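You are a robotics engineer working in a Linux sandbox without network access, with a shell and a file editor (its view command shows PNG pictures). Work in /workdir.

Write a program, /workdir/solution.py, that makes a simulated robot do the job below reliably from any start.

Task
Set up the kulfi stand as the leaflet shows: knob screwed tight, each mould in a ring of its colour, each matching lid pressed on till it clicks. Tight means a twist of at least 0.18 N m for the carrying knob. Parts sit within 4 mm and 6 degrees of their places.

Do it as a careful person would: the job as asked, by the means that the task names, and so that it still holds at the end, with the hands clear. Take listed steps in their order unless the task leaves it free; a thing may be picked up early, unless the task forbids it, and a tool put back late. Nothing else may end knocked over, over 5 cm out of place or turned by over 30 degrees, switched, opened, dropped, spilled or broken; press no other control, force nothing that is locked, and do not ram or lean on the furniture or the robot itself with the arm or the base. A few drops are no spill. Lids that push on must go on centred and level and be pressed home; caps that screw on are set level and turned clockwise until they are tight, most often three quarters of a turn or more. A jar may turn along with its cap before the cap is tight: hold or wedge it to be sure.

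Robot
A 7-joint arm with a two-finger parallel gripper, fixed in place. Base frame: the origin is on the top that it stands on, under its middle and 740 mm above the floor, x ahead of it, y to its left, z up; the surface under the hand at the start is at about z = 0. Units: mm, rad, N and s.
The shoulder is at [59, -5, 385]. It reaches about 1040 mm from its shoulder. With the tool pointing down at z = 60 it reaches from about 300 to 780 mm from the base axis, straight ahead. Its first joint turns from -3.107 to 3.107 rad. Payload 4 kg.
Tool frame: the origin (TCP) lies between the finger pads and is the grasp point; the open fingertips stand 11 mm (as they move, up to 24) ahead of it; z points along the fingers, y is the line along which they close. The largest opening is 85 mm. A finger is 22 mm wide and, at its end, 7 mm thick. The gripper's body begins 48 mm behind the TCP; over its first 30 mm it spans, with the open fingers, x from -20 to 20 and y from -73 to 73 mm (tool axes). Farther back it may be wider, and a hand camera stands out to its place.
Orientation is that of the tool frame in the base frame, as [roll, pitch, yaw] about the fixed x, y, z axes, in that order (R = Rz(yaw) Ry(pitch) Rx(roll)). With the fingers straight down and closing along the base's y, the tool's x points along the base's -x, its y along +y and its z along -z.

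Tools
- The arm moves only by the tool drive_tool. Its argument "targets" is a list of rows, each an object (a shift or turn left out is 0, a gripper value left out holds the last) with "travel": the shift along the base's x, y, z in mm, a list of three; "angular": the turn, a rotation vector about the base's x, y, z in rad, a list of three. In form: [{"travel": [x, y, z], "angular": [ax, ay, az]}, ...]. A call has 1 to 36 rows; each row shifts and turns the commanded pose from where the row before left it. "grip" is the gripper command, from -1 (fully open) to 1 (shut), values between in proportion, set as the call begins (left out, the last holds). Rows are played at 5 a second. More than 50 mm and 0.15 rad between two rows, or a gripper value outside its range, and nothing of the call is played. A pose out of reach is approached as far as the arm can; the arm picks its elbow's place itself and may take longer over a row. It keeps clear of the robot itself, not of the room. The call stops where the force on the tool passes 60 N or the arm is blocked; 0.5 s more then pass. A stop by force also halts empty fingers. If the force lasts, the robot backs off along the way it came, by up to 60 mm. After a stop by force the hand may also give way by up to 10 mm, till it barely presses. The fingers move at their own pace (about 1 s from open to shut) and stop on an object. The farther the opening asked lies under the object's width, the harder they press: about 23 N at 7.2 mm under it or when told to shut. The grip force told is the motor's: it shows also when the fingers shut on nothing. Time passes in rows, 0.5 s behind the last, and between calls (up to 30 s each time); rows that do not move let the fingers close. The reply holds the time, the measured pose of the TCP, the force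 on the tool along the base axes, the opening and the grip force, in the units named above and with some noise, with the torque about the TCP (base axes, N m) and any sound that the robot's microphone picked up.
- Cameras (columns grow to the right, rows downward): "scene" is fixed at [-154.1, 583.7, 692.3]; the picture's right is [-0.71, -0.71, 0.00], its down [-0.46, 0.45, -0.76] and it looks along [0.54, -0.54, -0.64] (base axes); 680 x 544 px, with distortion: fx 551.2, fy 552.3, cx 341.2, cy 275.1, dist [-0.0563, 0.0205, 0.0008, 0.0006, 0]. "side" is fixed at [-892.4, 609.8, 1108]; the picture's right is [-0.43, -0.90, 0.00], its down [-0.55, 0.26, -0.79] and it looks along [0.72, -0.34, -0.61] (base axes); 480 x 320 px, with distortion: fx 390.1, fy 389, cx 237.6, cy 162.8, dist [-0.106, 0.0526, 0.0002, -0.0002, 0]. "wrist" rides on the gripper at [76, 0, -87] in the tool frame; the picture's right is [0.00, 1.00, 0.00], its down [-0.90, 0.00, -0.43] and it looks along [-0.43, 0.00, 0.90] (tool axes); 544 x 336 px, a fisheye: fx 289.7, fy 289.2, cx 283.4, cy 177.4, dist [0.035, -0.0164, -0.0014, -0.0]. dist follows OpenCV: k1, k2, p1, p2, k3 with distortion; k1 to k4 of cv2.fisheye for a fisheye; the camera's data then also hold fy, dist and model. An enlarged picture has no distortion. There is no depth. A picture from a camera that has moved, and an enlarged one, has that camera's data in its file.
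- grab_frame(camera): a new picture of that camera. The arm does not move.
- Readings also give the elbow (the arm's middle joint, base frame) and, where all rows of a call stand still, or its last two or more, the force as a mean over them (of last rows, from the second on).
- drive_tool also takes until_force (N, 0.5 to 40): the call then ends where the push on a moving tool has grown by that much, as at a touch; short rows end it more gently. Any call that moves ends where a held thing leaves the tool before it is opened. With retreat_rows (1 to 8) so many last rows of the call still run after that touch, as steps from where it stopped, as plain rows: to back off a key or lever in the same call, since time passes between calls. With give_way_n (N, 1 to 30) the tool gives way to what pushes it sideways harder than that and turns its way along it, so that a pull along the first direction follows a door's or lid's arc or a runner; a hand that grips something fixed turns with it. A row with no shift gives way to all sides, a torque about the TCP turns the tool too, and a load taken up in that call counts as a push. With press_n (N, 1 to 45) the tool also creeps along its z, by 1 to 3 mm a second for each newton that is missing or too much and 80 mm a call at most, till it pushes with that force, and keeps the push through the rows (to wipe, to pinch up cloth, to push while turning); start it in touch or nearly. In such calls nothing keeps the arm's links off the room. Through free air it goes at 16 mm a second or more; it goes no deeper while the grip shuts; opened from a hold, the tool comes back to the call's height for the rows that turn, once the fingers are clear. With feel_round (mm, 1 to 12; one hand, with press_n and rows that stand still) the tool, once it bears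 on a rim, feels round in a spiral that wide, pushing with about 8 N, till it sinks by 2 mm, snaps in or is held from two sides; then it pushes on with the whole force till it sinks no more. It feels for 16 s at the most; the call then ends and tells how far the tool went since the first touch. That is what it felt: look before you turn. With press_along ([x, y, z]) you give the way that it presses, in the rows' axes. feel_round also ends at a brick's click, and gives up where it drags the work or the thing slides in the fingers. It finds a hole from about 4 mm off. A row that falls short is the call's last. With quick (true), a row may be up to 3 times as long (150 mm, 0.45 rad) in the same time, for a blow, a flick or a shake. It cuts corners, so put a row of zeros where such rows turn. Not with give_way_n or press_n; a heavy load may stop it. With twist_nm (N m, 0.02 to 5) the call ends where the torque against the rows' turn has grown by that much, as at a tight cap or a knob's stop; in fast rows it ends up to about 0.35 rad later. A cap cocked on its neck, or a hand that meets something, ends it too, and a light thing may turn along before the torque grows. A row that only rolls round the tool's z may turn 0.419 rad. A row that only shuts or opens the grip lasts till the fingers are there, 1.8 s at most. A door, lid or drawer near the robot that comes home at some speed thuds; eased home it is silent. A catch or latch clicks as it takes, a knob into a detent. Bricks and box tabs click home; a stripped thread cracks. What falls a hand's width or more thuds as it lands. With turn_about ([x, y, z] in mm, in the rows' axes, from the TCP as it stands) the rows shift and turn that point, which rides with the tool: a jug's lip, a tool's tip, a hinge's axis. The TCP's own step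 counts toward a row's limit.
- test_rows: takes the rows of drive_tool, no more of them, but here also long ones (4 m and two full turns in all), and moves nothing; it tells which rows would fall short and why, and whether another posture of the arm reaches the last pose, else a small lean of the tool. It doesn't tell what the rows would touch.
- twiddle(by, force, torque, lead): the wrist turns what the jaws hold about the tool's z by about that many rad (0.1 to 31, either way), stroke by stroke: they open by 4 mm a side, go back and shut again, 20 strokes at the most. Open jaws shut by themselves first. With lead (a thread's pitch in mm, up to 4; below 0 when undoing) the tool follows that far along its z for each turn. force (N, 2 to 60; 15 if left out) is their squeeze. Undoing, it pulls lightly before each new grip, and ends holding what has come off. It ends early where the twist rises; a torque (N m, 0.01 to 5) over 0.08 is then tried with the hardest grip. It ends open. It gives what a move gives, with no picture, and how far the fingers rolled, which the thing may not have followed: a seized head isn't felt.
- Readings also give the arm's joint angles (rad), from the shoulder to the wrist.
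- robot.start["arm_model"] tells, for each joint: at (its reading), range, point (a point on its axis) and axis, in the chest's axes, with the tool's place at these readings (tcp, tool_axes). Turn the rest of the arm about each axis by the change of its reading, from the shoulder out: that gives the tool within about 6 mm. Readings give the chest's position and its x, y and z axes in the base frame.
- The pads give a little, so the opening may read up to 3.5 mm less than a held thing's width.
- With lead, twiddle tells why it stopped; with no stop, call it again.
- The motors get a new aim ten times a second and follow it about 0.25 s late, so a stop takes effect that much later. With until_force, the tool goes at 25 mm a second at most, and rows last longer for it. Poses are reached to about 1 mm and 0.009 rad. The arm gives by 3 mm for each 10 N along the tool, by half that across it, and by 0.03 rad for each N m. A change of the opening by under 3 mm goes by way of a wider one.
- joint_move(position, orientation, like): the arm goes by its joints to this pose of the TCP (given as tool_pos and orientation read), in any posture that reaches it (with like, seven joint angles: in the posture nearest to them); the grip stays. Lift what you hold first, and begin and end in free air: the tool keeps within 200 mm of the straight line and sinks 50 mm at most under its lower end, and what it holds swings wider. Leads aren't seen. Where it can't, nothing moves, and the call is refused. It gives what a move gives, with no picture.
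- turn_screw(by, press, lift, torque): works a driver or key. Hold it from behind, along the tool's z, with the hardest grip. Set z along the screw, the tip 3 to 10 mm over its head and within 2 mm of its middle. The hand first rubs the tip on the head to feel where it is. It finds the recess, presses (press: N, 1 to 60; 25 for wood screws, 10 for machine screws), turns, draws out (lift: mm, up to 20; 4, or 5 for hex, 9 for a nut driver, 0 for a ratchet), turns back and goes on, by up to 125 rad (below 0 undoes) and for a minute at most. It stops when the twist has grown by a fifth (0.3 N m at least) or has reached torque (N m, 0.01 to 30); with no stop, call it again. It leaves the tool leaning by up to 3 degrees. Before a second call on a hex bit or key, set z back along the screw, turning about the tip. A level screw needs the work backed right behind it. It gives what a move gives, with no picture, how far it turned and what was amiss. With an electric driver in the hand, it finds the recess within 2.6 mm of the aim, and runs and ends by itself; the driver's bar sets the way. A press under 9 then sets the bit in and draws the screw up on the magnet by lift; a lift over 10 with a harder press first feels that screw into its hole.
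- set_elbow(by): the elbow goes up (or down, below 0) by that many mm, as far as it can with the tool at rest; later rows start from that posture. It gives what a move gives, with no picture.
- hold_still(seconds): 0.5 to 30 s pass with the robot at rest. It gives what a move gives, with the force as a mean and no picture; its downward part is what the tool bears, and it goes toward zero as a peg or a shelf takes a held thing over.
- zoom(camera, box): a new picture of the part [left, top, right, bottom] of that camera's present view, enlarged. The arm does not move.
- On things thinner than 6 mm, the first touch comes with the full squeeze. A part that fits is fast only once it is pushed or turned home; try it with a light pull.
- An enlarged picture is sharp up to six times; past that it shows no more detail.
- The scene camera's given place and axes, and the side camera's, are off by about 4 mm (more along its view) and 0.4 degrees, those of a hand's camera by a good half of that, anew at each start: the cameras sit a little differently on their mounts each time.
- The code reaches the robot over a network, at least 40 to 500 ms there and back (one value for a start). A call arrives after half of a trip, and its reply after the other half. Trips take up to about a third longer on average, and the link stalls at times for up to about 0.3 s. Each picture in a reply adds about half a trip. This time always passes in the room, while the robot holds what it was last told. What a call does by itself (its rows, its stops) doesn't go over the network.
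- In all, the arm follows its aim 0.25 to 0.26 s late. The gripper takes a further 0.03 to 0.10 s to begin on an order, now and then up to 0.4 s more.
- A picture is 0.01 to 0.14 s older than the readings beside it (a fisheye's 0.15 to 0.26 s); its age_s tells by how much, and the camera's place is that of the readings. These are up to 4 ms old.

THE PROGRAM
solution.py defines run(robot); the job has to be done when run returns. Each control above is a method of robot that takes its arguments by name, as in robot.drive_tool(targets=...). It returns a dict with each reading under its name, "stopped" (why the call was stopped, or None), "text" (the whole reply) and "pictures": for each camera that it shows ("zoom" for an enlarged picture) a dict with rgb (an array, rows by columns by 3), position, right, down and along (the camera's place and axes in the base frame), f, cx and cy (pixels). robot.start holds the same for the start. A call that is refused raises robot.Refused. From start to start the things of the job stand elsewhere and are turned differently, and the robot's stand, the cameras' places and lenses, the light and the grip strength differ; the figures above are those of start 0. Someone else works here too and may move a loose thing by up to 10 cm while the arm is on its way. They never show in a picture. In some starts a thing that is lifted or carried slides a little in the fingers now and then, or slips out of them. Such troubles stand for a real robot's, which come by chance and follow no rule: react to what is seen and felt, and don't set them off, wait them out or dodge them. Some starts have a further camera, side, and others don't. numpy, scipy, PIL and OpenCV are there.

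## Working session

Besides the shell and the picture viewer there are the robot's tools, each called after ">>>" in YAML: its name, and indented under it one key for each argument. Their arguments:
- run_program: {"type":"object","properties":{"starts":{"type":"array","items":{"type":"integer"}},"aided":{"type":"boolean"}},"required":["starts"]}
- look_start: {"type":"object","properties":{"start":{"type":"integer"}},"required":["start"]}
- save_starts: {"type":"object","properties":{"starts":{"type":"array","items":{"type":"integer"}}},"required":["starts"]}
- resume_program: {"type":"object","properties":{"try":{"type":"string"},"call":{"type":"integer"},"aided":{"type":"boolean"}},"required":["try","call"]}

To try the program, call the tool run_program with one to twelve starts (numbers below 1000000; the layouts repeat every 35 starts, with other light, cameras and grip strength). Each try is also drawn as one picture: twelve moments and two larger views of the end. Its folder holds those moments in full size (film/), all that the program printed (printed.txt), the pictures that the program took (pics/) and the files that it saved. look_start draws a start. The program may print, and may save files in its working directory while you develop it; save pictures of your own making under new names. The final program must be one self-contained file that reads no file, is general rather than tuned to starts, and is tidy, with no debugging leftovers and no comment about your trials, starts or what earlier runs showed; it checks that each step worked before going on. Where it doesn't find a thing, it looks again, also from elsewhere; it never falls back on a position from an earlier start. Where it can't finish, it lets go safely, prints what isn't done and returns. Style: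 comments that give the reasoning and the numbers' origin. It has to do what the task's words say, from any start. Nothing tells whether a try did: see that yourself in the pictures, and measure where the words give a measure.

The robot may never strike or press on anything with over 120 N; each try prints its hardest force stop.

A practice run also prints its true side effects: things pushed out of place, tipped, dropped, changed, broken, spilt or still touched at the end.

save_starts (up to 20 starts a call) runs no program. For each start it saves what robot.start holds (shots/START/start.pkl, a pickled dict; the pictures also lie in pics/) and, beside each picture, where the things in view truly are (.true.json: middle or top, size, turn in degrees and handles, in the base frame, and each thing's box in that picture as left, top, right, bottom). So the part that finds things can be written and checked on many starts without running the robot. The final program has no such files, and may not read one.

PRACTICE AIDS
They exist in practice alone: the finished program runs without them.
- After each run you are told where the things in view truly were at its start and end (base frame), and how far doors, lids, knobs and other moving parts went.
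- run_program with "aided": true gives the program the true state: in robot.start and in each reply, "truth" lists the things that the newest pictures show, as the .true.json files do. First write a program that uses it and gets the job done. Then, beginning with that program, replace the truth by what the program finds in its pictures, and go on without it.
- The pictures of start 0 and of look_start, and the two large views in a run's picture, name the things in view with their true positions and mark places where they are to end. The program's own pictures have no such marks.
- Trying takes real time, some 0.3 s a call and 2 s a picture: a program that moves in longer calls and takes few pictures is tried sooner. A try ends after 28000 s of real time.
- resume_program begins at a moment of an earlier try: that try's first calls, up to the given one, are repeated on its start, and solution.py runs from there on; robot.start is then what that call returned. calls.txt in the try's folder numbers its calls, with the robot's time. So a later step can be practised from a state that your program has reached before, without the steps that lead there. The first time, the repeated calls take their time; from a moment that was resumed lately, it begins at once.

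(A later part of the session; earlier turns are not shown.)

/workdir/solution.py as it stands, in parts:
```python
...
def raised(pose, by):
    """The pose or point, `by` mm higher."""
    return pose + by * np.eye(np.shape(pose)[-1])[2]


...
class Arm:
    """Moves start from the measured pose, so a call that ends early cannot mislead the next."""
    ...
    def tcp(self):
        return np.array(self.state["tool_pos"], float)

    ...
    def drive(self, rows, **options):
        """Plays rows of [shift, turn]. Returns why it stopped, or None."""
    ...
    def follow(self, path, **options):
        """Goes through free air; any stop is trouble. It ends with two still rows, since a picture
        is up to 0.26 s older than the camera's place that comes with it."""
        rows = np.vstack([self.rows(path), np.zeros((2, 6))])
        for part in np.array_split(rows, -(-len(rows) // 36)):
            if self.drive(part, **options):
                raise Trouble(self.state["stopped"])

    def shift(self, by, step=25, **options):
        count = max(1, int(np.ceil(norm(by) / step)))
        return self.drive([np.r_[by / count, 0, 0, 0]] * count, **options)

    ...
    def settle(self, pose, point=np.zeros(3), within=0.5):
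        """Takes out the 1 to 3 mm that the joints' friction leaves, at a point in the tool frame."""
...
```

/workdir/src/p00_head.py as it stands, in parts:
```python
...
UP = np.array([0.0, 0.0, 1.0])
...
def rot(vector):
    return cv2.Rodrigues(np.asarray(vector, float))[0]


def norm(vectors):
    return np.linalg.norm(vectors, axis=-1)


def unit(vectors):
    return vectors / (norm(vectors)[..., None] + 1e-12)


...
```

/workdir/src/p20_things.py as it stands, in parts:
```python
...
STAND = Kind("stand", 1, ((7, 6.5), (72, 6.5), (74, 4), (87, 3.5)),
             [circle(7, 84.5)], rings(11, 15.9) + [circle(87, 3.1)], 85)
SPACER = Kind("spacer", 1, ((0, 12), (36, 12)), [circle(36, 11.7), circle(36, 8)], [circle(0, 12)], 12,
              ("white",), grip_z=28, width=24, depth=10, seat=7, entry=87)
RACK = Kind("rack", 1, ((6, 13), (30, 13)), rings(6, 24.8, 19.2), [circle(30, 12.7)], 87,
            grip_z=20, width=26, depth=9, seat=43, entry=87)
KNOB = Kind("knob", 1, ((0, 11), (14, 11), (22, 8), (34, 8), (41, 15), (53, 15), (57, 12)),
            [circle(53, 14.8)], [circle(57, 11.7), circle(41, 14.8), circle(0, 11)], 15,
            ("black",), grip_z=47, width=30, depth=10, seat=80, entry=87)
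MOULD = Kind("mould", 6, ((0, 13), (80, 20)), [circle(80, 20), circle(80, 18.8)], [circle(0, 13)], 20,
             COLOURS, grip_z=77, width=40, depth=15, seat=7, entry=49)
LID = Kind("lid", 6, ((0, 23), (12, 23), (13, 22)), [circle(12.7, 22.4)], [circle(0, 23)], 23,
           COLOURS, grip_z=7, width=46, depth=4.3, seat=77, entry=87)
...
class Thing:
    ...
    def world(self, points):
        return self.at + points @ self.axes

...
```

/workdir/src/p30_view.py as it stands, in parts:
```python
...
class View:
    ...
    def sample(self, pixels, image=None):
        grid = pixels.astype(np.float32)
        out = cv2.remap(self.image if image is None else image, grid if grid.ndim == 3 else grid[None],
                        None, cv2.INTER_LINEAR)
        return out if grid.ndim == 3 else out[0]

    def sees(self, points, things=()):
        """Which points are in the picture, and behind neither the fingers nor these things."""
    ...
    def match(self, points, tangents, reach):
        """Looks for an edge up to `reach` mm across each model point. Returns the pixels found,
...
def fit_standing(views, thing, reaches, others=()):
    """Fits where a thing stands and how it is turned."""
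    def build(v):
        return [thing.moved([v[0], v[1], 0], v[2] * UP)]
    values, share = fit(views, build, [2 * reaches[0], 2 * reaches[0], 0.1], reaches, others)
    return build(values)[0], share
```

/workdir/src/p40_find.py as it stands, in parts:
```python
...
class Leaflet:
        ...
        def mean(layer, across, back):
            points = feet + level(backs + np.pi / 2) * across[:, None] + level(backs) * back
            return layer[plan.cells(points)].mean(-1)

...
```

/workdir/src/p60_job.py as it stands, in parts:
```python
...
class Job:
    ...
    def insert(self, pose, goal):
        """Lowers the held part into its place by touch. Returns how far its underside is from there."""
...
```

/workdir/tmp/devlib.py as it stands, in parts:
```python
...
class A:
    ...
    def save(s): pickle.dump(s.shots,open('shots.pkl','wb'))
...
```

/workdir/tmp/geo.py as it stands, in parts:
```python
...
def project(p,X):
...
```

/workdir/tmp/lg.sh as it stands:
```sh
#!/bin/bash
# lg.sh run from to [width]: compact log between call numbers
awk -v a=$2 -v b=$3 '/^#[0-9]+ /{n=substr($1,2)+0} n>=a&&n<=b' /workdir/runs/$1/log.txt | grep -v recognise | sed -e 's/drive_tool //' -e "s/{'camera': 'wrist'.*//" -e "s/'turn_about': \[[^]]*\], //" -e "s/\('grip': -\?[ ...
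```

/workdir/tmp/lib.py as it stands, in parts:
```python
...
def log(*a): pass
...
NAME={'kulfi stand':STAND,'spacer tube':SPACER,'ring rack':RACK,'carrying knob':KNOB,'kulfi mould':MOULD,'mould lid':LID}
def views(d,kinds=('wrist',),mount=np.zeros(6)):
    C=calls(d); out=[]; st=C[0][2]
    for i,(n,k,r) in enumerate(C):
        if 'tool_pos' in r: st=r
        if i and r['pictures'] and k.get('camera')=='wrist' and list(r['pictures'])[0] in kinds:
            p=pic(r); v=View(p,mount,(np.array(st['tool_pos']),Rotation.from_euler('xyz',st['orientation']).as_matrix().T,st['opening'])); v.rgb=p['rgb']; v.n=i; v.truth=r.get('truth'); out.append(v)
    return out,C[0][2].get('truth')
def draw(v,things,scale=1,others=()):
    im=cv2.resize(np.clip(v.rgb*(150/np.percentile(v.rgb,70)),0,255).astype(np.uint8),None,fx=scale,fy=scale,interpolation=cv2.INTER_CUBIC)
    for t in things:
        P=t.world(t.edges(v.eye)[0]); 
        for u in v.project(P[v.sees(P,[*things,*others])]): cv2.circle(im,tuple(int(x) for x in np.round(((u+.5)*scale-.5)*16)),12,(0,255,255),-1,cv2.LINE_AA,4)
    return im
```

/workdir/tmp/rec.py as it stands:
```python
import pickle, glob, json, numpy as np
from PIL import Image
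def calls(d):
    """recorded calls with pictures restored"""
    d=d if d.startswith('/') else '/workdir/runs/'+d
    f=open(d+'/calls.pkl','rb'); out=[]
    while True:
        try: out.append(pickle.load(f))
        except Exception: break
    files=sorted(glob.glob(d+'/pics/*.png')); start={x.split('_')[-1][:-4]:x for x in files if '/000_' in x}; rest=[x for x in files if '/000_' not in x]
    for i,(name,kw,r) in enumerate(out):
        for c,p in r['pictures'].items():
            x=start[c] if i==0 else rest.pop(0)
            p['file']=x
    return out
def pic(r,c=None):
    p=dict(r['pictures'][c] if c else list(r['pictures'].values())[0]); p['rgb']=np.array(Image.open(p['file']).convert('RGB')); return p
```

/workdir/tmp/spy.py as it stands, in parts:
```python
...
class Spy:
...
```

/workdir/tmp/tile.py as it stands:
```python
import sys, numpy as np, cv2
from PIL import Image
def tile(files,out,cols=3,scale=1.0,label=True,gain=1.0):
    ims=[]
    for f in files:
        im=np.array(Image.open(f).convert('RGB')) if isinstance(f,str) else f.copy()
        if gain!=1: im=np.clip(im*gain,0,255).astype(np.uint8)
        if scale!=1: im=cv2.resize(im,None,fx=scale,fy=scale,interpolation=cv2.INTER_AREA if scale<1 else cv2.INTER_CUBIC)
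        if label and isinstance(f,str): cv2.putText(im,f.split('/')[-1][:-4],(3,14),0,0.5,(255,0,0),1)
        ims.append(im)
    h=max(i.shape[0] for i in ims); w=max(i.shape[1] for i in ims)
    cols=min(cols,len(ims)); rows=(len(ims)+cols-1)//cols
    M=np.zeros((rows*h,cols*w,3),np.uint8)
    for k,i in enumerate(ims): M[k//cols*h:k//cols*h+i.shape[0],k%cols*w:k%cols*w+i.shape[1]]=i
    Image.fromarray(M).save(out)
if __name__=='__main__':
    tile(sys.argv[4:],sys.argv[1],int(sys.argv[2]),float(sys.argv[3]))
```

```bash
cd /workdir && grep -n -E "until_force': 12" runs/017_start2/log.txt | sed -e "s/ q \[[^]]*\]//" -e "s/the force on the tool changed.*one//" | cut -c1-220; grep -E "zoom|^   held|^   fitted" runs/017_start2/log.txt | cut -c1-40 | awk '/zoom/{z=$1} /held|fitted/{printf "%s %s %s %s; ", z,$1,$2,$3}' ; echo; grep -h recognise runs/017*/log.txt | python3 -c "
import sys,re,numpy as np,collections
D=collections.defaultdict(list)
for l in sys.stdin:
    m=re.match(r'\s+recognise (.*?) \[(.*?)\] (\S+) \[(.*?)\] (\d)',l)
    t=np.array(m[4].split(),float); D[m[1]].append([float(m[3]),t[0],np.degrees(np.arctan2(t[2],t[1])),np.hypot(t[1],t[2])])
np.set_printoptions(precision=2,suppress=True,linewidth=200)
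for k,v in sorted(D.items()):
    v=np.array(v); g=v[v[:,0]>.55]; print(k,len(v),len(g),*( [np.percentile(g[:,i],[0,10,90,100]) for i in (1,2,3)] if len(g) else []))
"
```

```text
443:#242 drive_tool {'until_force': 12, 'n': 1, 'd': [0.0, 0.0, -16.9]} t 397.8 [435.0, -117.4, 110.8] F [-0.3, 0.3, -0.3] Mz -0.02 w 45.9 stopped in row 1: the force on the tool changed by as much as was asked; the comm
456:#250 drive_tool {'until_force': 12, 'n': 1, 'd': [0.0, 0.0, -17.4]} t 406.9 [435.3, -118.9, 110.8] F [0.1, -0.4, 0.0] Mz 0.03 w 45.9 stopped in row 1: the force on the tool changed by as much as was asked; the comman
470:#259 drive_tool {'until_force': 12, 'n': 1, 'd': [0.0, 0.0, -17.2]} t 416.5 [434.9, -118.2, 109.1] F [0.3, -0.8, -0.2] Mz -0.01 w 45.9 stopped in row 1: the force on the tool changed by as much as was asked; the comm
503:#280 drive_tool {'until_force': 12, 'n': 1, 'd': [0.0, 0.0, -17.1]} t 445.1 [407.1, 1.7, 109.3] F [0.0, -0.3, 1.4] Mz -0.02 w 46.1 stopped in row 1: the force on the tool changed by as much as was asked; the commande
518:#290 drive_tool {'until_force': 12, 'n': 1, 'd': [0.0, 0.0, -17.8]} t 460.6 [433.3, -120.1, 110.0] F [-0.1, -0.9, -0.9] Mz 0.03 w 46.1 stopped in row 1: the force on the tool changed by as much as was asked; the comm
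528:#295 drive_tool {'until_force': 12, 'n': 1, 'd': [0.0, 0.0, -17.6]} t 466.7 [435.1, -118.8, 110.3] F [-0.1, -0.7, 1.3] Mz -0.01 w 46.1 stopped in row 1: the force on the tool changed by as much as was asked; the comm
565:#318 drive_tool {'until_force': 12, 'n': 1, 'd': [0.0, 0.0, -17.0]} t 496.7 [407.1, 4.6, 109.0] F [-0.9, -0.4, 0.5] Mz 0.02 w 46.3 stopped in row 1: the force on the tool changed by as much as was asked; the commande
578:#326 drive_tool {'until_force': 12, 'n': 1, 'd': [0.0, 0.0, -17.7]} t 505.4 [408.4, 4.4, 99.9] F [-0.1, -0.3, 4.6] Mz 0.0 w 46.3  {'heard': 'snap'}
609:#340 drive_tool {'until_force': 12, 'n': 1, 'd': [0.0, 0.0, -17.7]} t 527.8 [361.5, -39.7, 101.5] F [-0.2, 1.1, 2.9] Mz 0.03 w 45.5  {'heard': 'snap'}
635:#355 drive_tool {'until_force': 12, 'n': 1, 'd': [0.0, 0.0, -17.6]} t 549.1 [466.8, -15.2, 101.8] F [-1.0, 0.4, 4.5] Mz 0.02 w 45.8  {'heard': 'snap'}
662:#369 drive_tool {'until_force': 12, 'n': 1, 'd': [0.0, 0.0, -16.8]} t 570.8 [376.1, -93.8, 103.2] F [-0.2, -0.9, 3.9] Mz 0.03 w 46.1  {'heard': 'snap'}
694:#388 drive_tool {'until_force': 12, 'n': 1, 'd': [0.0, 0.0, -17.8]} t 594.6 [478.0, -72.2, 102.6] F [-0.3, 0.0, 4.4] Mz -0.04 w 45.3  {'heard': 'snap'}
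722:#405 drive_tool {'until_force': 12, 'n': 1, 'd': [0.0, 0.0, -16.3]} t 620.1 [428.7, -122.8, 103.2] F [-0.8, -0.2, 4.6] Mz 0.02 w 46.1  {'heard': 'snap'}
#37 held white spacer; #42 fitted white spacer; #51 held rack moved; #57 fitted rack [-0.06; #66 held black knob; #132 fitted black knob; #141 held yellow mould; #151 fitted yellow mould; #160 held green mould; #166 fitted green mould; #175 held pink mould; #180 fitted pink mould; #189 held green mould; #196 fitted green mould; #205 held pink mould; #214 fitted pink mould; #223 held yellow mould; #231 fitted yellow mould; #240 held yellow lid; #240 fitted yellow mould; #245 held yellow lid; #245 fitted yellow mould; #253 held yellow lid; #253 fitted yellow mould; #262 held yellow lid; #275 held yellow lid; #275 fitted yellow mould; #283 held yellow lid; #283 fitted yellow mould; #293 held yellow lid; #293 fitted yellow mould; #298 held yellow lid; #311 held yellow lid; #311 fitted yellow mould; #321 held yellow lid; #321 fitted yellow mould; #329 fitted yellow lid; #338 held pink lid; #338 fitted pink mould; #343 fitted pink lid; #353 held green lid; #353 fitted green mould; #358 fitted green lid; #367 held green lid; #367 fitted green mould; #372 fitted green lid; #381 held pink lid; #381 fitted pink mould; #391 fitted pink lid; #401 held yellow lid; #401 fitted yellow mould; #408 fitted yellow lid; 
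black knob 10 9 [-1.32 -1.22 -0.59 -0.28] [113.75 114.31 120.7  122.47] [0.13 0.14 0.27 0.28]
black mould 5 0
black spacer 2 0
green knob 2 0
green lid 24 21 [-0.44 -0.39 -0.26 -0.08] [-159.9  -142.73 -137.89 -136.89] [0.44 0.57 0.72 0.72]
green mould 15 12 [-1.51 -1.46 -1.05 -1.04] [-145.2  -143.47 -134.59 -133.12] [0.71 0.72 0.83 0.86]
knob 14 1 [0.06 0.06 0.06 0.06] [101.31 101.31 101.31 101.31] [0.05 0.05 0.05 0.05]
lid 11 2 [-0.71 -0.61  0.16  0.26] [-85.24 -76.71  -8.52   0.  ] [0.   0.01 0.11 0.12]
mould 3 1 [-0.95 -0.95 -0.95 -0.95] [24.57 24.57 24.57 24.57] [0.38 0.38 0.38 0.38]
pink knob 1 0
pink lid 31 29 [-0.27 -0.25  0.06  0.12] [31.76 36.5  47.61 48.27] [0.48 0.49 0.62 0.64]
pink mould 27 15 [-1.21 -1.1  -0.7  -0.53] [24.23 28.31 44.77 45.59] [0.66 0.68 0.76 0.77]
spacer 11 0
white knob 3 0
white mould 5 0
white spacer 7 6 [0.04 0.06 0.26 0.27] [119.05 119.76 124.1  124.51] [0.14 0.16 0.2  0.21]
yellow knob 7 0
yellow lid 35 26 [-0.76 -0.35 -0.11  0.22] [-85.57 -83.83 -80.49 -74.22] [0.33 0.55 1.04 1.29]
yellow mould 26 15 [-1.32 -1.24 -0.85 -0.8 ] [-81.42 -80.86 -68.37 -67.75] [0.48 0.49 1.02 1.13]
yellow spacer 7 3 [-0.61 -0.44  0.68  0.79] [-111.37 -101.59  -42.54  -37.57] [0.25 0.25 0.31 0.33]
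```

```bash
cd /workdir && cat > tmp/t9.py <<'E'
from lib import *
from PIL import Image
V,T=views('017_start2',('zoom',))
V={v.n:v for v in V}
ims=[draw(V[n],[],1) for n in (141,175,231,240,338,343)]
Image.fromarray(np.vstack([np.hstack(ims[:3]),np.hstack(ims[3:])])).save('/workdir/tmp/a.png')
print([V[n].f for n in (141,175,231,240,338,343)])
E
cd tmp && python3 t9.py
```

```text
[array([637.2, 637.2]), array([399.3, 399.3]), array([448.8, 448.8]), array([510.5, 510.5]), array([355.5, 355.5]), array([381.4, 381.4])]
```

View /workdir/tmp/a.png

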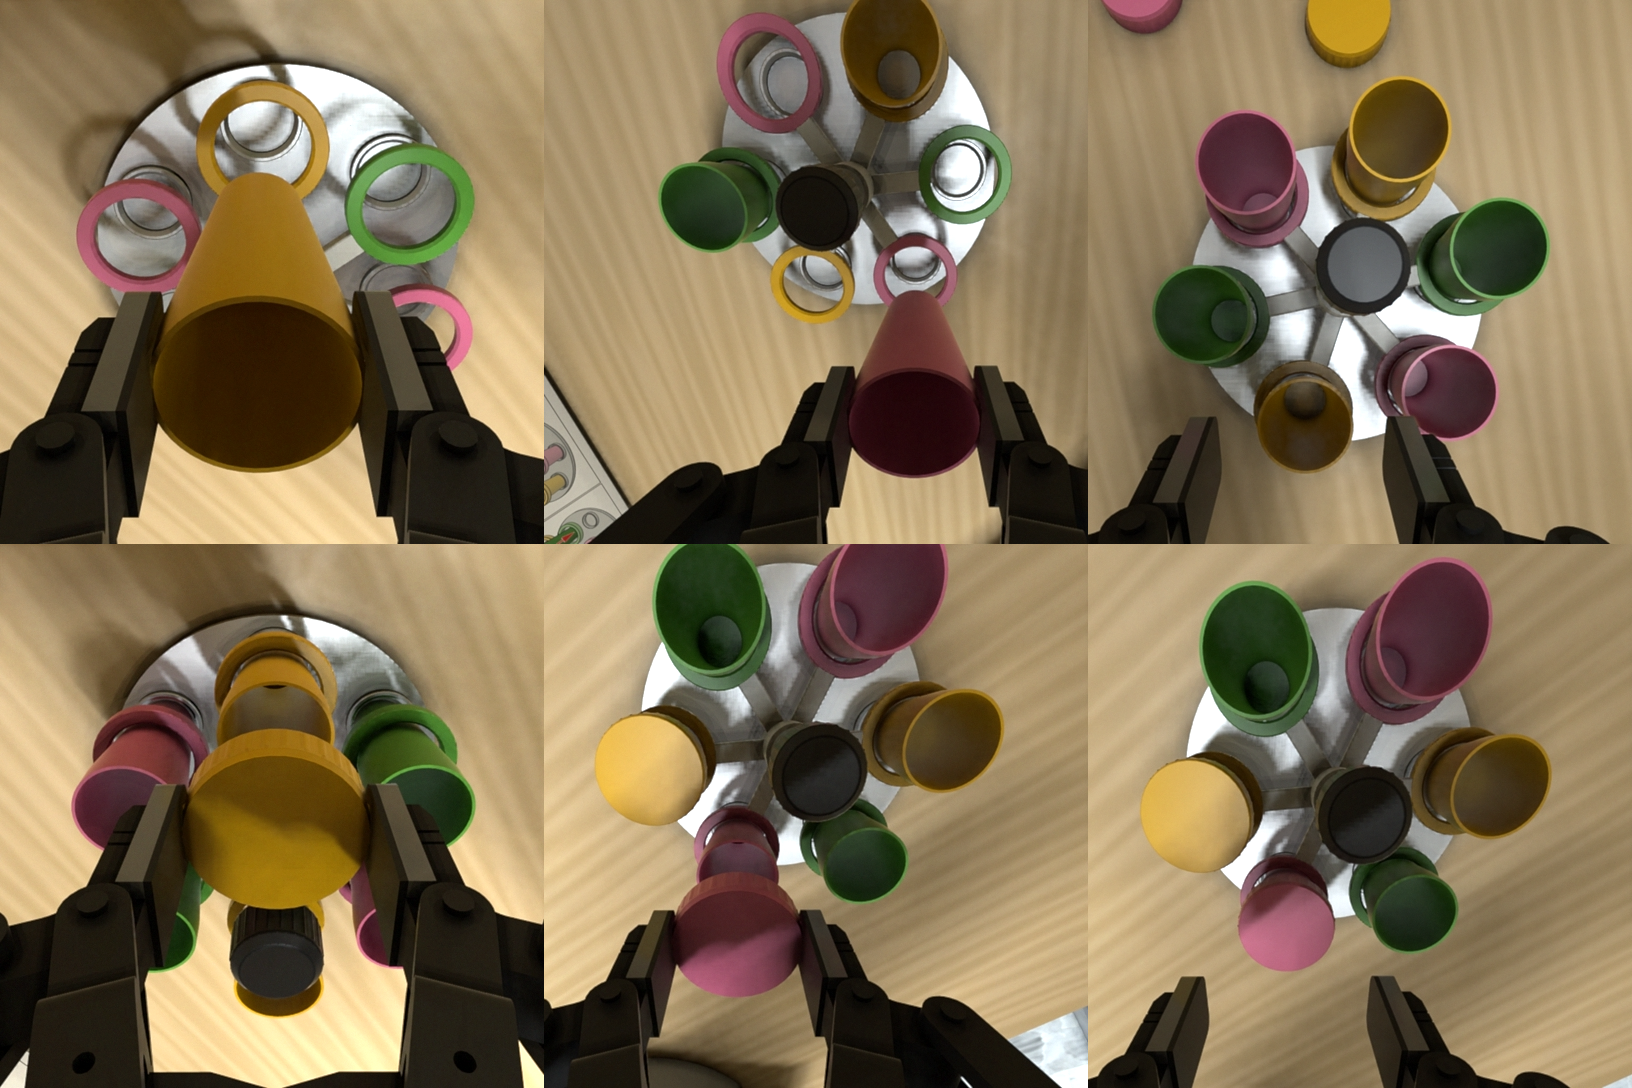

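```bash
cd /workdir && cat > tmp/t10.py <<'E'
from lib import *
import re,collections
D=collections.defaultdict(list)
for run in ('017_start2','017_start8','017_start14'):
    L=open(f'/workdir/runs/{run}/log.txt').read()
    m=re.findall(r'calibrate \[(.*?)\] \[(.*?)\]',L)[-1]
    mount=np.r_[np.array(m[0].split(),float)[3:],np.array(m[1].split(),float)/1000]
    V,T=views(run,('zoom',),mount); C=calls(run)
    for v in V[3:]:
        if v.hand is None: continue
        tr=[c[2]['truth'] for c in C[:v.n+1] if c[2].get('truth')][-1]
        things=[]
        for t in tr:
            k=NAME.get(t['name'])
            if k and t['tilt']<3 and k is not STAND:
                z=t['foot_top_z'][0]
                if z==0 or abs(z-(73 if k is KNOB else k.seat))<.6: things.append(Thing(k,np.r_[t['centre'][:2],z],rot(UP*np.radians(t['yaw'])).T))
        for th in things:
            k=th.kind; others=[o for o in things if o is not th]
            if k is MOULD and any(o.kind is LID and norm((o.at-th.at)[:2])<5 for o in others): continue
            if k is SPACER and any(o.kind is RACK and norm((o.at-th.at)[:2])<5 for o in others): continue
            if v.sees(th.world(k.face[0][:,0]),others).mean()<.9 or norm(v.eye-th.at)>330: continue
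            cs=k.face+k.edges
            if k is RACK: 
                continue
            th,sh=fit_standing([v],th,(2.5,1.5,1),others)
            # radial profile of edge strength in the plane of each circle
            for c in cs:
                z=c[0,0,2]; r0=norm(c[0,0,:2]); rr=np.arange(r0-2,r0+2,.05)
                P=th.world(rr[:,None,None]*unit(c[:,0]*[1,1,0])+z*UP)
                ok=v.sees(th.world(c[:,0]),things)
                if ok.sum()<8: continue
                im=v.sample(v.project(P[:,ok])); g=norm(im[6:]-im[:-6]).mean(1)
                D[(k.name,z,round(r0,1))].append(g/g.max())
for key,g in D.items():
    rr=np.arange(key[2]-2,key[2]+2,.05)[3:]; g=np.mean([x[:73] for x in g],0)
    pk=[(round(float(rr[i]),2),round(float(g[i]),2)) for i in range(1,len(g)-1) if g[i]>g[i-1] and g[i]>=g[i+1] and g[i]>.35]
    print(key,len(D[key]),pk)
E
cd tmp && python3 t10.py
```

```text
('spacer', np.float64(36.0), np.float64(11.7)) 6 [(11.75, 0.98)]
('spacer', np.float64(36.0), np.float64(8.0)) 6 [(8.05, 0.84), (8.15, 0.85), (8.35, 0.9)]
('spacer', np.float64(0.0), np.float64(12.0)) 6 [(11.45, 0.89)]
('knob', np.float64(53.0), np.float64(14.8)) 35 [(14.85, 0.98)]
('knob', np.float64(57.0), np.float64(11.7)) 35 [(11.55, 0.87)]
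('knob', np.float64(41.0), np.float64(14.8)) 32 [(13.55, 0.41), (13.75, 0.42), (15.1, 0.9)]
('knob', np.float64(0.0), np.float64(11.0)) 28 [(10.8, 0.72), (12.6, 0.78)]
('mould', np.float64(80.0), np.float64(20.0)) 84 [(18.6, 0.94), (19.85, 0.62)]
('mould', np.float64(80.0), np.float64(18.8)) 84 [(18.6, 0.94), (19.85, 0.62)]
('mould', np.float64(0.0), np.float64(13.0)) 65 [(11.45, 0.65), (11.55, 0.65), (12.55, 0.72), (12.8, 0.72), (13.3, 0.75), (13.4, 0.75), (13.5, 0.75), (13.75, 0.76), (13.95, 0.76), (14.05, 0.75), (14.45, 0.72), (14.65, 0.73)]
('lid', np.float64(12.7), np.float64(22.4)) 25 [(22.25, 0.95)]
('lid', np.float64(0.0), np.float64(23.0)) 24 [(22.9, 0.92), (24.7, 0.39)]
```

```bash
cd /workdir && tmp/lg.sh 017_start2 238 243 220; sed -n '238,244p' runs/017_start2/calls.txt | cut -c1-160; python3 - <<'E'
import sys; sys.path.insert(0,'tmp')
from rec import calls
C=calls('017_start2')
for t in C[241][2]['truth']:
    if abs(t['centre'][0]-435)<5: print(t)
print(C[242][2]['text'][:900])
E
```

```text
#238 {n: 3, d: [0.0, 0.0, 18.0]} t 391.7 [494.1, -191.7, 42.6] F [0.0, 0.3, 0.0] Mz 0.02 w 45.9  
place yellow lid [ 434.54 -117.62   77.  ] merit 16.2 [ 434.5  -117.34  101.9    -1.35   -0.  ]
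#239 {n: 10, d: [-59.6, 74.4, 112.3]} t 394.4 [434.2, -118.0, 155.3] F [0.0, -0.5, -0.4] Mz 0.0 w 45.9  
#240 zoom 
   held yellow lid moved [-0.14 -0.29  1.24] axis [-0.01 -0.    0.  ] 0.91 err [0.3, -0.1, -1.3]
   stand [420.57 -57.95   0.  ] -17.7 0.65 truth [0.6, 0.0, -0.5, 0.3]
   fitted yellow mould [ 0.25  0.27 -0.06] [-0.01  0.01] 0.67 err [0.6, -0.8, -0.9]
#241 {n: 5, d: [0.6, 0.7, -38.2]} t 396.4 [434.4, -117.1, 117.0] F [0.0, -0.8, -1.3] Mz -0.02 w 45.9  
#242 {until_force: 12, n: 1, d: [0.0, 0.0, -16.9]} t 397.8 [435.0, -117.4, 110.8] F [-0.3, 0.3, -0.3] Mz -0.02 w 45.9 stopped in row 1: the force on the tool changed by as much as was asked; the commanded pose now lies o
   inserted 7.7 None
#243 {n: 3, d: [0.0, 0.0, 12.3]} t 399.0 [434.6, -116.8, 123.2] F [0.7, -0.4, -0.4] Mz 0.0 w 45.9  
place yellow lid [ 435.07 -117.16   77.  ] merit 17.3 [ 434.79 -117.25  103.13   -1.74   -0.01]
238 391.7 s drive_tool
239 394.4 s drive_tool
240 394.6 s zoom
241 396.4 s drive_tool
242 397.8 s drive_tool
243 399.0 s drive_tool
244 400.9 s drive_tool
{'name': 'kulfi mould', 'centre': [434.0, -117.0, 47.0], 'size': [40.0, 40.0, 80.0], 'yaw': -178.0, 'tilt': 0, 'foot_top_z': [7.0, 87.0]}
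{'name': 'mould lid', 'centre': [434.0, -117.0, 98.0], 'size': [46.0, 46.0, 13.0], 'yaw': -38.0, 'tilt': 1, 'foot_top_z': [92.0, 105.0]}
time: 397.8
tool_pos: [435.0, -117.4, 110.8]
orientation: [-3.136, 0.011, -1.354]
force: [-0.3, 0.3, -0.3]
wrist_torque: [-0.03, -0.01, -0.02]
opening: 45.9
finger_force: 39.0
joint angles: [-0.14, 0.698, 0.248, 2.049, -0.407, 0.442, -0.651]
elbow: [328.5, -43.6, 704.9]
joints allow a turn about the tool's z of: [3.142, -5.236]
chest position: [0.0, -0.0, 384.6]
chest axes: [[1.0, 0.0, 0.0], [0.0, 1.0, 0.0], [0.0, 0.0, 1.0]]
stopped in row 1: the force on the tool changed by as much as was asked; the commanded pose now lies on the row's line, as far along as the tool got
```

```bash
cd /workdir && cat > tmp/exp.py <<'E'
def run(robot):
    robot = Spy(robot); arm = Arm(robot); home = arm.pose
    for dx in (3.5, 2.5, 1.5, 0):
        p = home.copy(); p[0] += dx; arm.follow([p]); arm.settle(p, within=0.3)
        arm.shift(-4.5 * UP)
        for k in range(22):
            arm.drive([[0, 0, -0.7, 0, 0, 0], np.zeros(6), np.zeros(6)])
            s = arm.state
            T = [(t['centre'].tolist() if hasattr(t['centre'], 'tolist') else t['centre'], t['tilt']) for t in s.get('truth', []) if abs(t['centre'][0] - 435) < 8]
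            print(dx, s['tool_pos'], s['force'], s.get('heard'), T)
            if s['force'][2] > 24 or s.get('heard'): break
        if s.get('heard'): return
        arm.follow([raised(arm.pose, home[2] - arm.tcp[2])])
E
cat src/p*.py tmp/spy.py tmp/exp.py > solution.py
```

```text
(no output)
```

>>> resume_program:
  try: "017_start2"
  call: 241
  aided: true

```text
start 2: the program ran to its end; ended at 492 s after 83 calls; force stops 0; side effects: kf lid4 is still touched; picture: runs/018_start2/film.png
truly, at the start (base frame, mm): kulfi stand middle [420.0, -58.0, 44.0], turned -138.0 degrees; spacer tube middle [489.0, 126.0, 18.0], turned 98.0 degrees; ring rack middle [226.0, 110.0, 15.0], turned -48.0 degrees; kulfi mould middle [685.0, -168.0, 40.0], turned -152.0 degrees; kulfi mould middle [574.0, -25.0, 40.0], turned -178.0 degrees; kulfi mould middle [623.0, 45.0, 40.0], turned 15.0 degrees; kulfi mould middle [413.0, -229.0, 40.0], turned -45.0 degrees; kulfi mould middle [849.0, -10.0, 40.0], turned -104.0 degrees; kulfi mould middle [796.0, 68.0, 40.0], turned -113.0 degrees; carrying knob middle [321.0, 276.0, 29.0], turned -94.0 degrees; mould lid middle [448.0, -313.0, 7.0], turned 178.0 degrees; mould lid middle [744.0, -100.0, 7.0], turned -9.0 degrees; mould lid middle [653.0, -239.0, 7.0], turned 175.0 degrees; mould lid middle [589.0, -287.0, 7.0], turned -71.0 degrees; mould lid middle [493.0, -192.0, 7.0], turned -22.0 degrees; mould lid middle [602.0, -150.0, 7.0], turned -44.0 degrees
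truly, at the end (base frame, mm): kulfi stand middle [420.0, -58.0, 44.0], turned -138.0 degrees; spacer tube middle [420.0, -57.0, 25.0], turned 96.0 degrees; ring rack middle [420.0, -57.0, 58.0], turned -138.0 degrees; kulfi mould middle [376.0, -98.0, 47.0], turned 153.0 degrees; kulfi mould middle [434.0, -117.0, 48.0], turned -176.0 degrees; kulfi mould middle [362.0, -39.0, 47.0], turned 70.0 degrees; kulfi mould middle [466.0, -15.0, 47.0], turned -67.0 degrees; kulfi mould middle [406.0, 3.0, 47.0], turned -170.0 degrees; kulfi mould middle [480.0, -76.0, 47.0], turned -128.0 degrees; carrying knob middle [421.0, -57.0, 101.0], turned -112.0 degrees; mould lid middle [448.0, -313.0, 7.0], turned 178.0 degrees; mould lid middle [744.0, -100.0, 7.0], turned -9.0 degrees; mould lid middle [653.0, -239.0, 7.0], turned 175.0 degrees; mould lid middle [589.0, -287.0, 7.0], turned -71.0 degrees; mould lid middle [436.0, -117.0, 84.0], turned -38.0 degrees; mould lid middle [602.0, -150.0, 7.0], turned -44.0 degrees
-118.0, 47.0], 1), ([437.0, -118.0, 91.0], 4)]
2.5 [437.3, -118.6, 108.3] [-4.8, -0.5, 17.3] None [([435.0, -118.0, 47.0], 1), ([437.0, -118.0, 91.0], 5)]
2.5 [437.1, -118.7, 108.2] [-3.0, 0.1, 20.0] None [([435.0, -118.0, 47.0], 1), ([437.0, -118.0, 91.0], 5)]
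2.5 [437.0, -118.7, 108.2] [-2.2, 0.0, 20.0] None [([435.0, -118.0, 47.0], 1), ([437.0, -119.0, 91.0], 5)]
2.5 [437.3, -118.5, 107.7] [-4.3, -0.2, 22.2] None [([435.0, -118.0, 47.0], 1), ([437.0, -118.0, 91.0], 5)]
2.5 [437.4, -118.4, 107.2] [-4.0, -1.5, 22.9] None [([435.0, -118.0, 47.0], 1), ([437.0, -118.0, 91.0], 5)]
2.5 [437.4, -118.4, 107.2] [-4.8, -0.8, 23.5] None [([435.0, -118.0, 47.0], 1), ([437.0, -118.0, 91.0], 6)]
1.5 [435.3, -117.3, 111.6] [-0.3, -0.7, 0.0] None [([435.0, -117.0, 47.0], 0), ([435.0, -117.0, 95.0], 4)]
1.5 [435.1, -117.5, 110.3] [-0.3, -1.2, 0.0] None [([435.0, -117.0, 47.0], 0), ([435.0, -117.0, 94.0], 4)]
1.5 [435.1, -117.5, 110.4] [1.4, 0.1, 0.9] None [([435.0, -117.0, 47.0], 0), ([435.0, -117.0, 94.0], 4)]
1.5 [435.1, -117.2, 109.5] [0.2, 0.1, 0.2] None [([435.0, -117.0, 47.0], 0), ([435.0, -117.0, 93.0], 4)]
1.5 [435.2, -117.4, 108.5] [-0.6, -1.5, -0.8] None [([435.0, -117.0, 47.0], 0), ([435.0, -117.0, 92.0], 4)]
1.5 [435.3, -117.4, 108.5] [0.2, -0.6, 0.2] None [([435.0, -117.0, 47.0], 0), ([435.0, -117.0, 92.0], 4)]
1.5 [435.1, -117.3, 107.4] [0.5, 0.3, -0.6] None [([435.0, -117.0, 47.0], 0), ([435.0, -117.0, 91.0], 4)]
1.5 [435.1, -117.3, 106.2] [0.0, -0.2, -0.8] None [([435.0, -117.0, 47.0], 0), ([435.0, -117.0, 90.0], 4)]
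1.5 [435.2, -117.3, 106.2] [-0.2, 0.7, 0.2] None [([435.0, -117.0, 47.0], 0), ([435.0, -117.0, 90.0], 4)]
1.5 [435.3, -117.6, 105.3] [0.3, -0.7, -0.2] None [([435.0, -117.0, 47.0], 0), ([435.0, -117.0, 89.0], 4)]
1.5 [435.2, -117.5, 104.2] [-0.4, -0.4, 0.2] None [([435.0, -117.0, 47.0], 0), ([435.0, -117.0, 88.0], 4)]
1.5 [435.2, -117.5, 104.3] [-0.5, -0.4, 0.1] None [([435.0, -117.0, 47.0], 0), ([435.0, -117.0, 88.0], 4)]
1.5 [435.1, -117.3, 103.4] [-0.3, -1.0, 0.7] None [([435.0, -117.0, 47.0], 0), ([435.0, -117.0, 87.0], 4)]
1.5 [435.3, -117.2, 102.2] [0.1, -0.8, 0.1] None [([435.0, -117.0, 47.0], 1), ([435.0, -117.0, 86.0], 4)]
1.5 [435.3, -117.5, 101.5] [0.3, 0.2, 0.6] None [([435.0, -117.0, 47.0], 1), ([436.0, -117.0, 85.0], 4)]
1.5 [435.3, -117.5, 101.1] [0.3, 0.3, 1.7] None [([435.0, -117.0, 47.0], 1), ([436.0, -117.0, 85.0], 4)]
1.5 [436.3, -117.8, 100.6] [1.9, -1.2, 1.8] snap [([434.0, -117.0, 48.0], 3), ([436.0, -118.0, 84.0], 4)]
```

```bash
cd /workdir && head -40 runs/018_start2/printed.txt | sed -e 's/\.0\b//g' -e 's/None //' | cut -c1-110
```

```text
3.5 [437.7, -117.5, 112.4] [0.9, -0.1, -0.3] [([434, -117, 47], 0), ([438, -117, 94], 1)]
3.5 [437.8, -117.6, 112.1] [0.8, -0.5, 1.6] [([434, -117, 47], 0), ([438, -117, 93], 0)]
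3.5 [437.7, -117.6, 111.9] [-0.2, -0.1, 2.5] [([434, -117, 47], 0), ([438, -117, 93], 0)]
3.5 [437.9, -117.6, 111.5] [-0.8, -0.6, 5.4] [([434, -117, 47], 1), ([438, -117, 93], 0)]
3.5 [438, -117.6, 111.5] [-0.5, -0.5, 5.9] [([434, -117, 47], 1), ([438, -117, 93], 0)]
3.5 [438.2, -117.7, 111.4] [-0.7, 0.6, 6.5] [([434, -117, 47], 1), ([438, -118, 93], 1)]
3.5 [438.3, -117.7, 111.4] [-0.9, 0.1, 7] [([434, -118, 47], 1), ([438, -118, 93], 1)]
3.5 [438.1, -117.7, 111.2] [-0.7, 0, 9.7] [([434, -117, 47], 1), ([438, -118, 93], 1)]
3.5 [438.7, -117.3, 111.4] [-1, 0.1, 12.1] [([434, -117, 47], 1), ([439, -117, 93], 0)]
3.5 [438.4, -117.6, 111.3] [-1.2, -0.4, 14.5] [([434, -118, 47], 1), ([438, -118, 93], 1)]
3.5 [438.5, -117.6, 111.3] [-0.1, -0.1, 14] [([434, -118, 47], 1), ([438, -118, 93], 1)]
3.5 [439.1, -117.5, 111] [-1.7, -0.4, 15.5] [([434, -118, 47], 1), ([439, -118, 93], 1)]
3.5 [439.3, -118.4, 110.4] [-1.6, -1.3, 17.5] [([434, -118, 47], 1), ([439, -118, 92], 2)]
3.5 [439.4, -118.4, 110.4] [-0.6, 0.2, 16.8] [([434, -118, 47], 1), ([439, -118, 92], 2)]
3.5 [439.7, -118.1, 110.1] [-0.7, -0.2, 18.2] [([434, -118, 47], 1), ([439, -118, 92], 2)]
3.5 [440, -118.5, 109.5] [-1, 0.6, 19.7] [([434, -118, 47], 1), ([440, -118, 92], 3)]
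3.5 [440.2, -118.6, 109.4] [-0.2, 0.1, 19.3] [([434, -118, 47], 1), ([440, -118, 92], 3)]
3.5 [440.3, -118.6, 109.4] [-0.4, 0.2, 19.1] [([434, -118, 47], 1), ([440, -119, 92], 3)]
3.5 [440.6, -118.6, 109.1] [-1.6, -0.6, 21.7] [([434, -118, 47], 1), ([441, -118, 92], 3)]
3.5 [440.7, -118.5, 109.1] [-0.5, -0.7, 22.2] [([434, -118, 47], 1), ([441, -118, 92], 3)]
3.5 [440.6, -118.8, 108.7] [-0.2, -0.2, 24.2] [([434, -118, 47], 1), ([441, -119, 92], 4)]
2.5 [436.8, -117.7, 112.1] [-0.1, 0.4, -0.4] [([435, -118, 47], 0), ([437, -117, 95], 4)]
2.5 [436.8, -117.7, 112.1] [0.4, 0.5, 0] [([435, -118, 47], 0), ([437, -117, 95], 4)]
2.5 [436.7, -117.5, 110.8] [-0.8, 1.2, 1] [([435, -118, 47], 0), ([437, -117, 94], 4)]
2.5 [436.9, -117.5, 109.7] [1, 0.7, -0.2] [([435, -118, 47], 0), ([437, -117, 93], 4)]
2.5 [436.9, -117.5, 109.7] [0.1, -0.2, -0.2] [([435, -118, 47], 0), ([437, -117, 93], 4)]
2.5 [436.7, -117.6, 109.1] [0.5, -0.5, 1.2] [([435, -117, 47], 0), ([437, -117, 92], 4)]
2.5 [436.7, -117.7, 108.9] [-0.2, -0.4, 1.4] [([435, -117, 47], 0), ([437, -118, 92], 4)]
2.5 [436.7, -117.7, 108.9] [-0.3, -0.9, 2] [([435, -117, 47], 0), ([437, -118, 92], 4)]
2.5 [436.7, -117.9, 108.7] [-0.7, 0.1, 5] [([435, -117, 47], 1), ([437, -118, 92], 4)]
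2.5 [436.9, -118.2, 108.7] [-1.2, 1.5, 7.3] [([435, -118, 47], 1), ([437, -118, 92], 4)]
2.5 [437.3, -118, 108.7] [-1.5, -0.4, 7.5] [([435, -117, 47], 1), ([437, -118, 92], 4)]
2.5 [437.2, -118.3, 108.6] [-2.1, -0.3, 10.9] [([435, -118, 47], 1), ([437, -118, 92], 4)]
2.5 [437.2, -118.3, 108.6] [-2.3, 0.4, 10.3] [([435, -118, 47], 1), ([437, -118, 92], 4)]
2.5 [437.2, -118.6, 108.5] [-2.1, -0.4, 13.4] [([435, -118, 47], 1), ([437, -118, 91], 4)]
2.5 [437, -118.5, 108.4] [-2.4, 0.3, 15.2] [([435, -118, 47], 1), ([437, -118, 91], 4)]
2.5 [436.9, -118.5, 108.3] [-1.1, 0, 14.7] [([435, -118, 47], 1), ([437, -118, 91], 4)]
2.5 [437.3, -118.6, 108.3] [-4.8, -0.5, 17.3] [([435, -118, 47], 1), ([437, -118, 91], 5)]
2.5 [437.1, -118.7, 108.2] [-3, 0.1, 20] [([435, -118, 47], 1), ([437, -118, 91], 5)]
2.5 [437, -118.7, 108.2] [-2.2, 0, 20] [([435, -118, 47], 1), ([437, -119, 91], 5)]
```

```bash
cd /workdir && cat > tmp/exp.py <<'E'
def run(robot):
    robot = Spy(robot); arm = Arm(robot); home = arm.pose
    def show(tag):
        s = arm.state
        T = [(np.array(t['centre']).astype(int).tolist(), t['tilt']) for t in s.get('truth', []) if abs(t['centre'][0] - 435) < 8]
        print(tag, s['time'], s['tool_pos'], s['force'], s.get('heard'), T, s['stopped'], {k: v for k, v in s.items() if k not in _SKIP})
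    p = home.copy(); p[:2] += (-1.5, 2); arm.follow([p]); arm.settle(p, within=0.3)
    arm.shift(-17 * UP, until_force=3); show('touch')
    arm.drive([np.zeros(6)] * 3, press_n=10, feel_round=4); show('feel')
    arm.drive([np.zeros(6)] * 2); show('after')
E
cat src/p*.py tmp/spy.py tmp/exp.py > solution.py
```

```text
(no output)
```

>>> resume_program:
  try: "017_start2"
  call: 241
  aided: true

```text
start 2: the program ran to its end; ended at 403 s after 4 calls; force stops 0; side effects: kf lid4 is still touched; picture: runs/019_start2/film.png
truly, at the start (base frame, mm): kulfi stand middle [420.0, -58.0, 44.0], turned -138.0 degrees; spacer tube middle [489.0, 126.0, 18.0], turned 98.0 degrees; ring rack middle [226.0, 110.0, 15.0], turned -48.0 degrees; kulfi mould middle [685.0, -168.0, 40.0], turned -152.0 degrees; kulfi mould middle [574.0, -25.0, 40.0], turned -178.0 degrees; kulfi mould middle [623.0, 45.0, 40.0], turned 15.0 degrees; kulfi mould middle [413.0, -229.0, 40.0], turned -45.0 degrees; kulfi mould middle [849.0, -10.0, 40.0], turned -104.0 degrees; kulfi mould middle [796.0, 68.0, 40.0], turned -113.0 degrees; carrying knob middle [321.0, 276.0, 29.0], turned -94.0 degrees; mould lid middle [448.0, -313.0, 7.0], turned 178.0 degrees; mould lid middle [744.0, -100.0, 7.0], turned -9.0 degrees; mould lid middle [653.0, -239.0, 7.0], turned 175.0 degrees; mould lid middle [589.0, -287.0, 7.0], turned -71.0 degrees; mould lid middle [493.0, -192.0, 7.0], turned -22.0 degrees; mould lid middle [602.0, -150.0, 7.0], turned -44.0 degrees
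truly, at the end (base frame, mm): kulfi stand middle [420.0, -58.0, 44.0], turned -138.0 degrees; spacer tube middle [420.0, -57.0, 25.0], turned 96.0 degrees; ring rack middle [420.0, -57.0, 58.0], turned -138.0 degrees; kulfi mould middle [375.0, -98.0, 47.0], turned 153.0 degrees; kulfi mould middle [434.0, -117.0, 47.0], turned -178.0 degrees; kulfi mould middle [362.0, -39.0, 47.0], turned 70.0 degrees; kulfi mould middle [466.0, -15.0, 47.0], turned -67.0 degrees; kulfi mould middle [406.0, 3.0, 47.0], turned -170.0 degrees; kulfi mould middle [480.0, -76.0, 47.0], turned -128.0 degrees; carrying knob middle [421.0, -57.0, 101.0], turned -112.0 degrees; mould lid middle [448.0, -313.0, 7.0], turned 178.0 degrees; mould lid middle [744.0, -100.0, 7.0], turned -9.0 degrees; mould lid middle [653.0, -239.0, 7.0], turned 175.0 degrees; mould lid middle [589.0, -287.0, 7.0], turned -71.0 degrees; mould lid middle [434.0, -115.0, 84.0], turned -38.0 degrees; mould lid middle [602.0, -150.0, 7.0], turned -44.0 degrees
touch 398.8 [433.2, -115.5, 111.4] [0.0, -0.7, 0.6] None [([434, -117, 47], 0), ([433, -115, 93], 5)] stopped in row 1: the force on the tool changed by as much as was asked; the commanded pose now lies on the row's line, as far along as the tool got {'stopped in row 1': "the force on the tool changed by as much as was asked; the commanded pose now lies on the row's line, as far along as the tool got"}
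feel 401.6 [434.6, -115.7, 102.3] [-0.7, 1.3, 2.2] snap [([434, -117, 47], 3), ([434, -115, 84], 3)] stopped in row 3: it sank and bears again, or is held from two sides; the commanded pose is now the measured one {'the tool went since the first touch': [0.0, 0.6, -6.7], 'heard': 'snap', 'stopped in row 3': 'it sank and bears again, or is held from two sides; the commanded pose is now the measured one'}
after 402.6 [434.6, -115.6, 102.3] [-0.3, 0.1, 1.5] None [([434, -117, 47], 3), ([434, -115, 84], 3)] None {}
```

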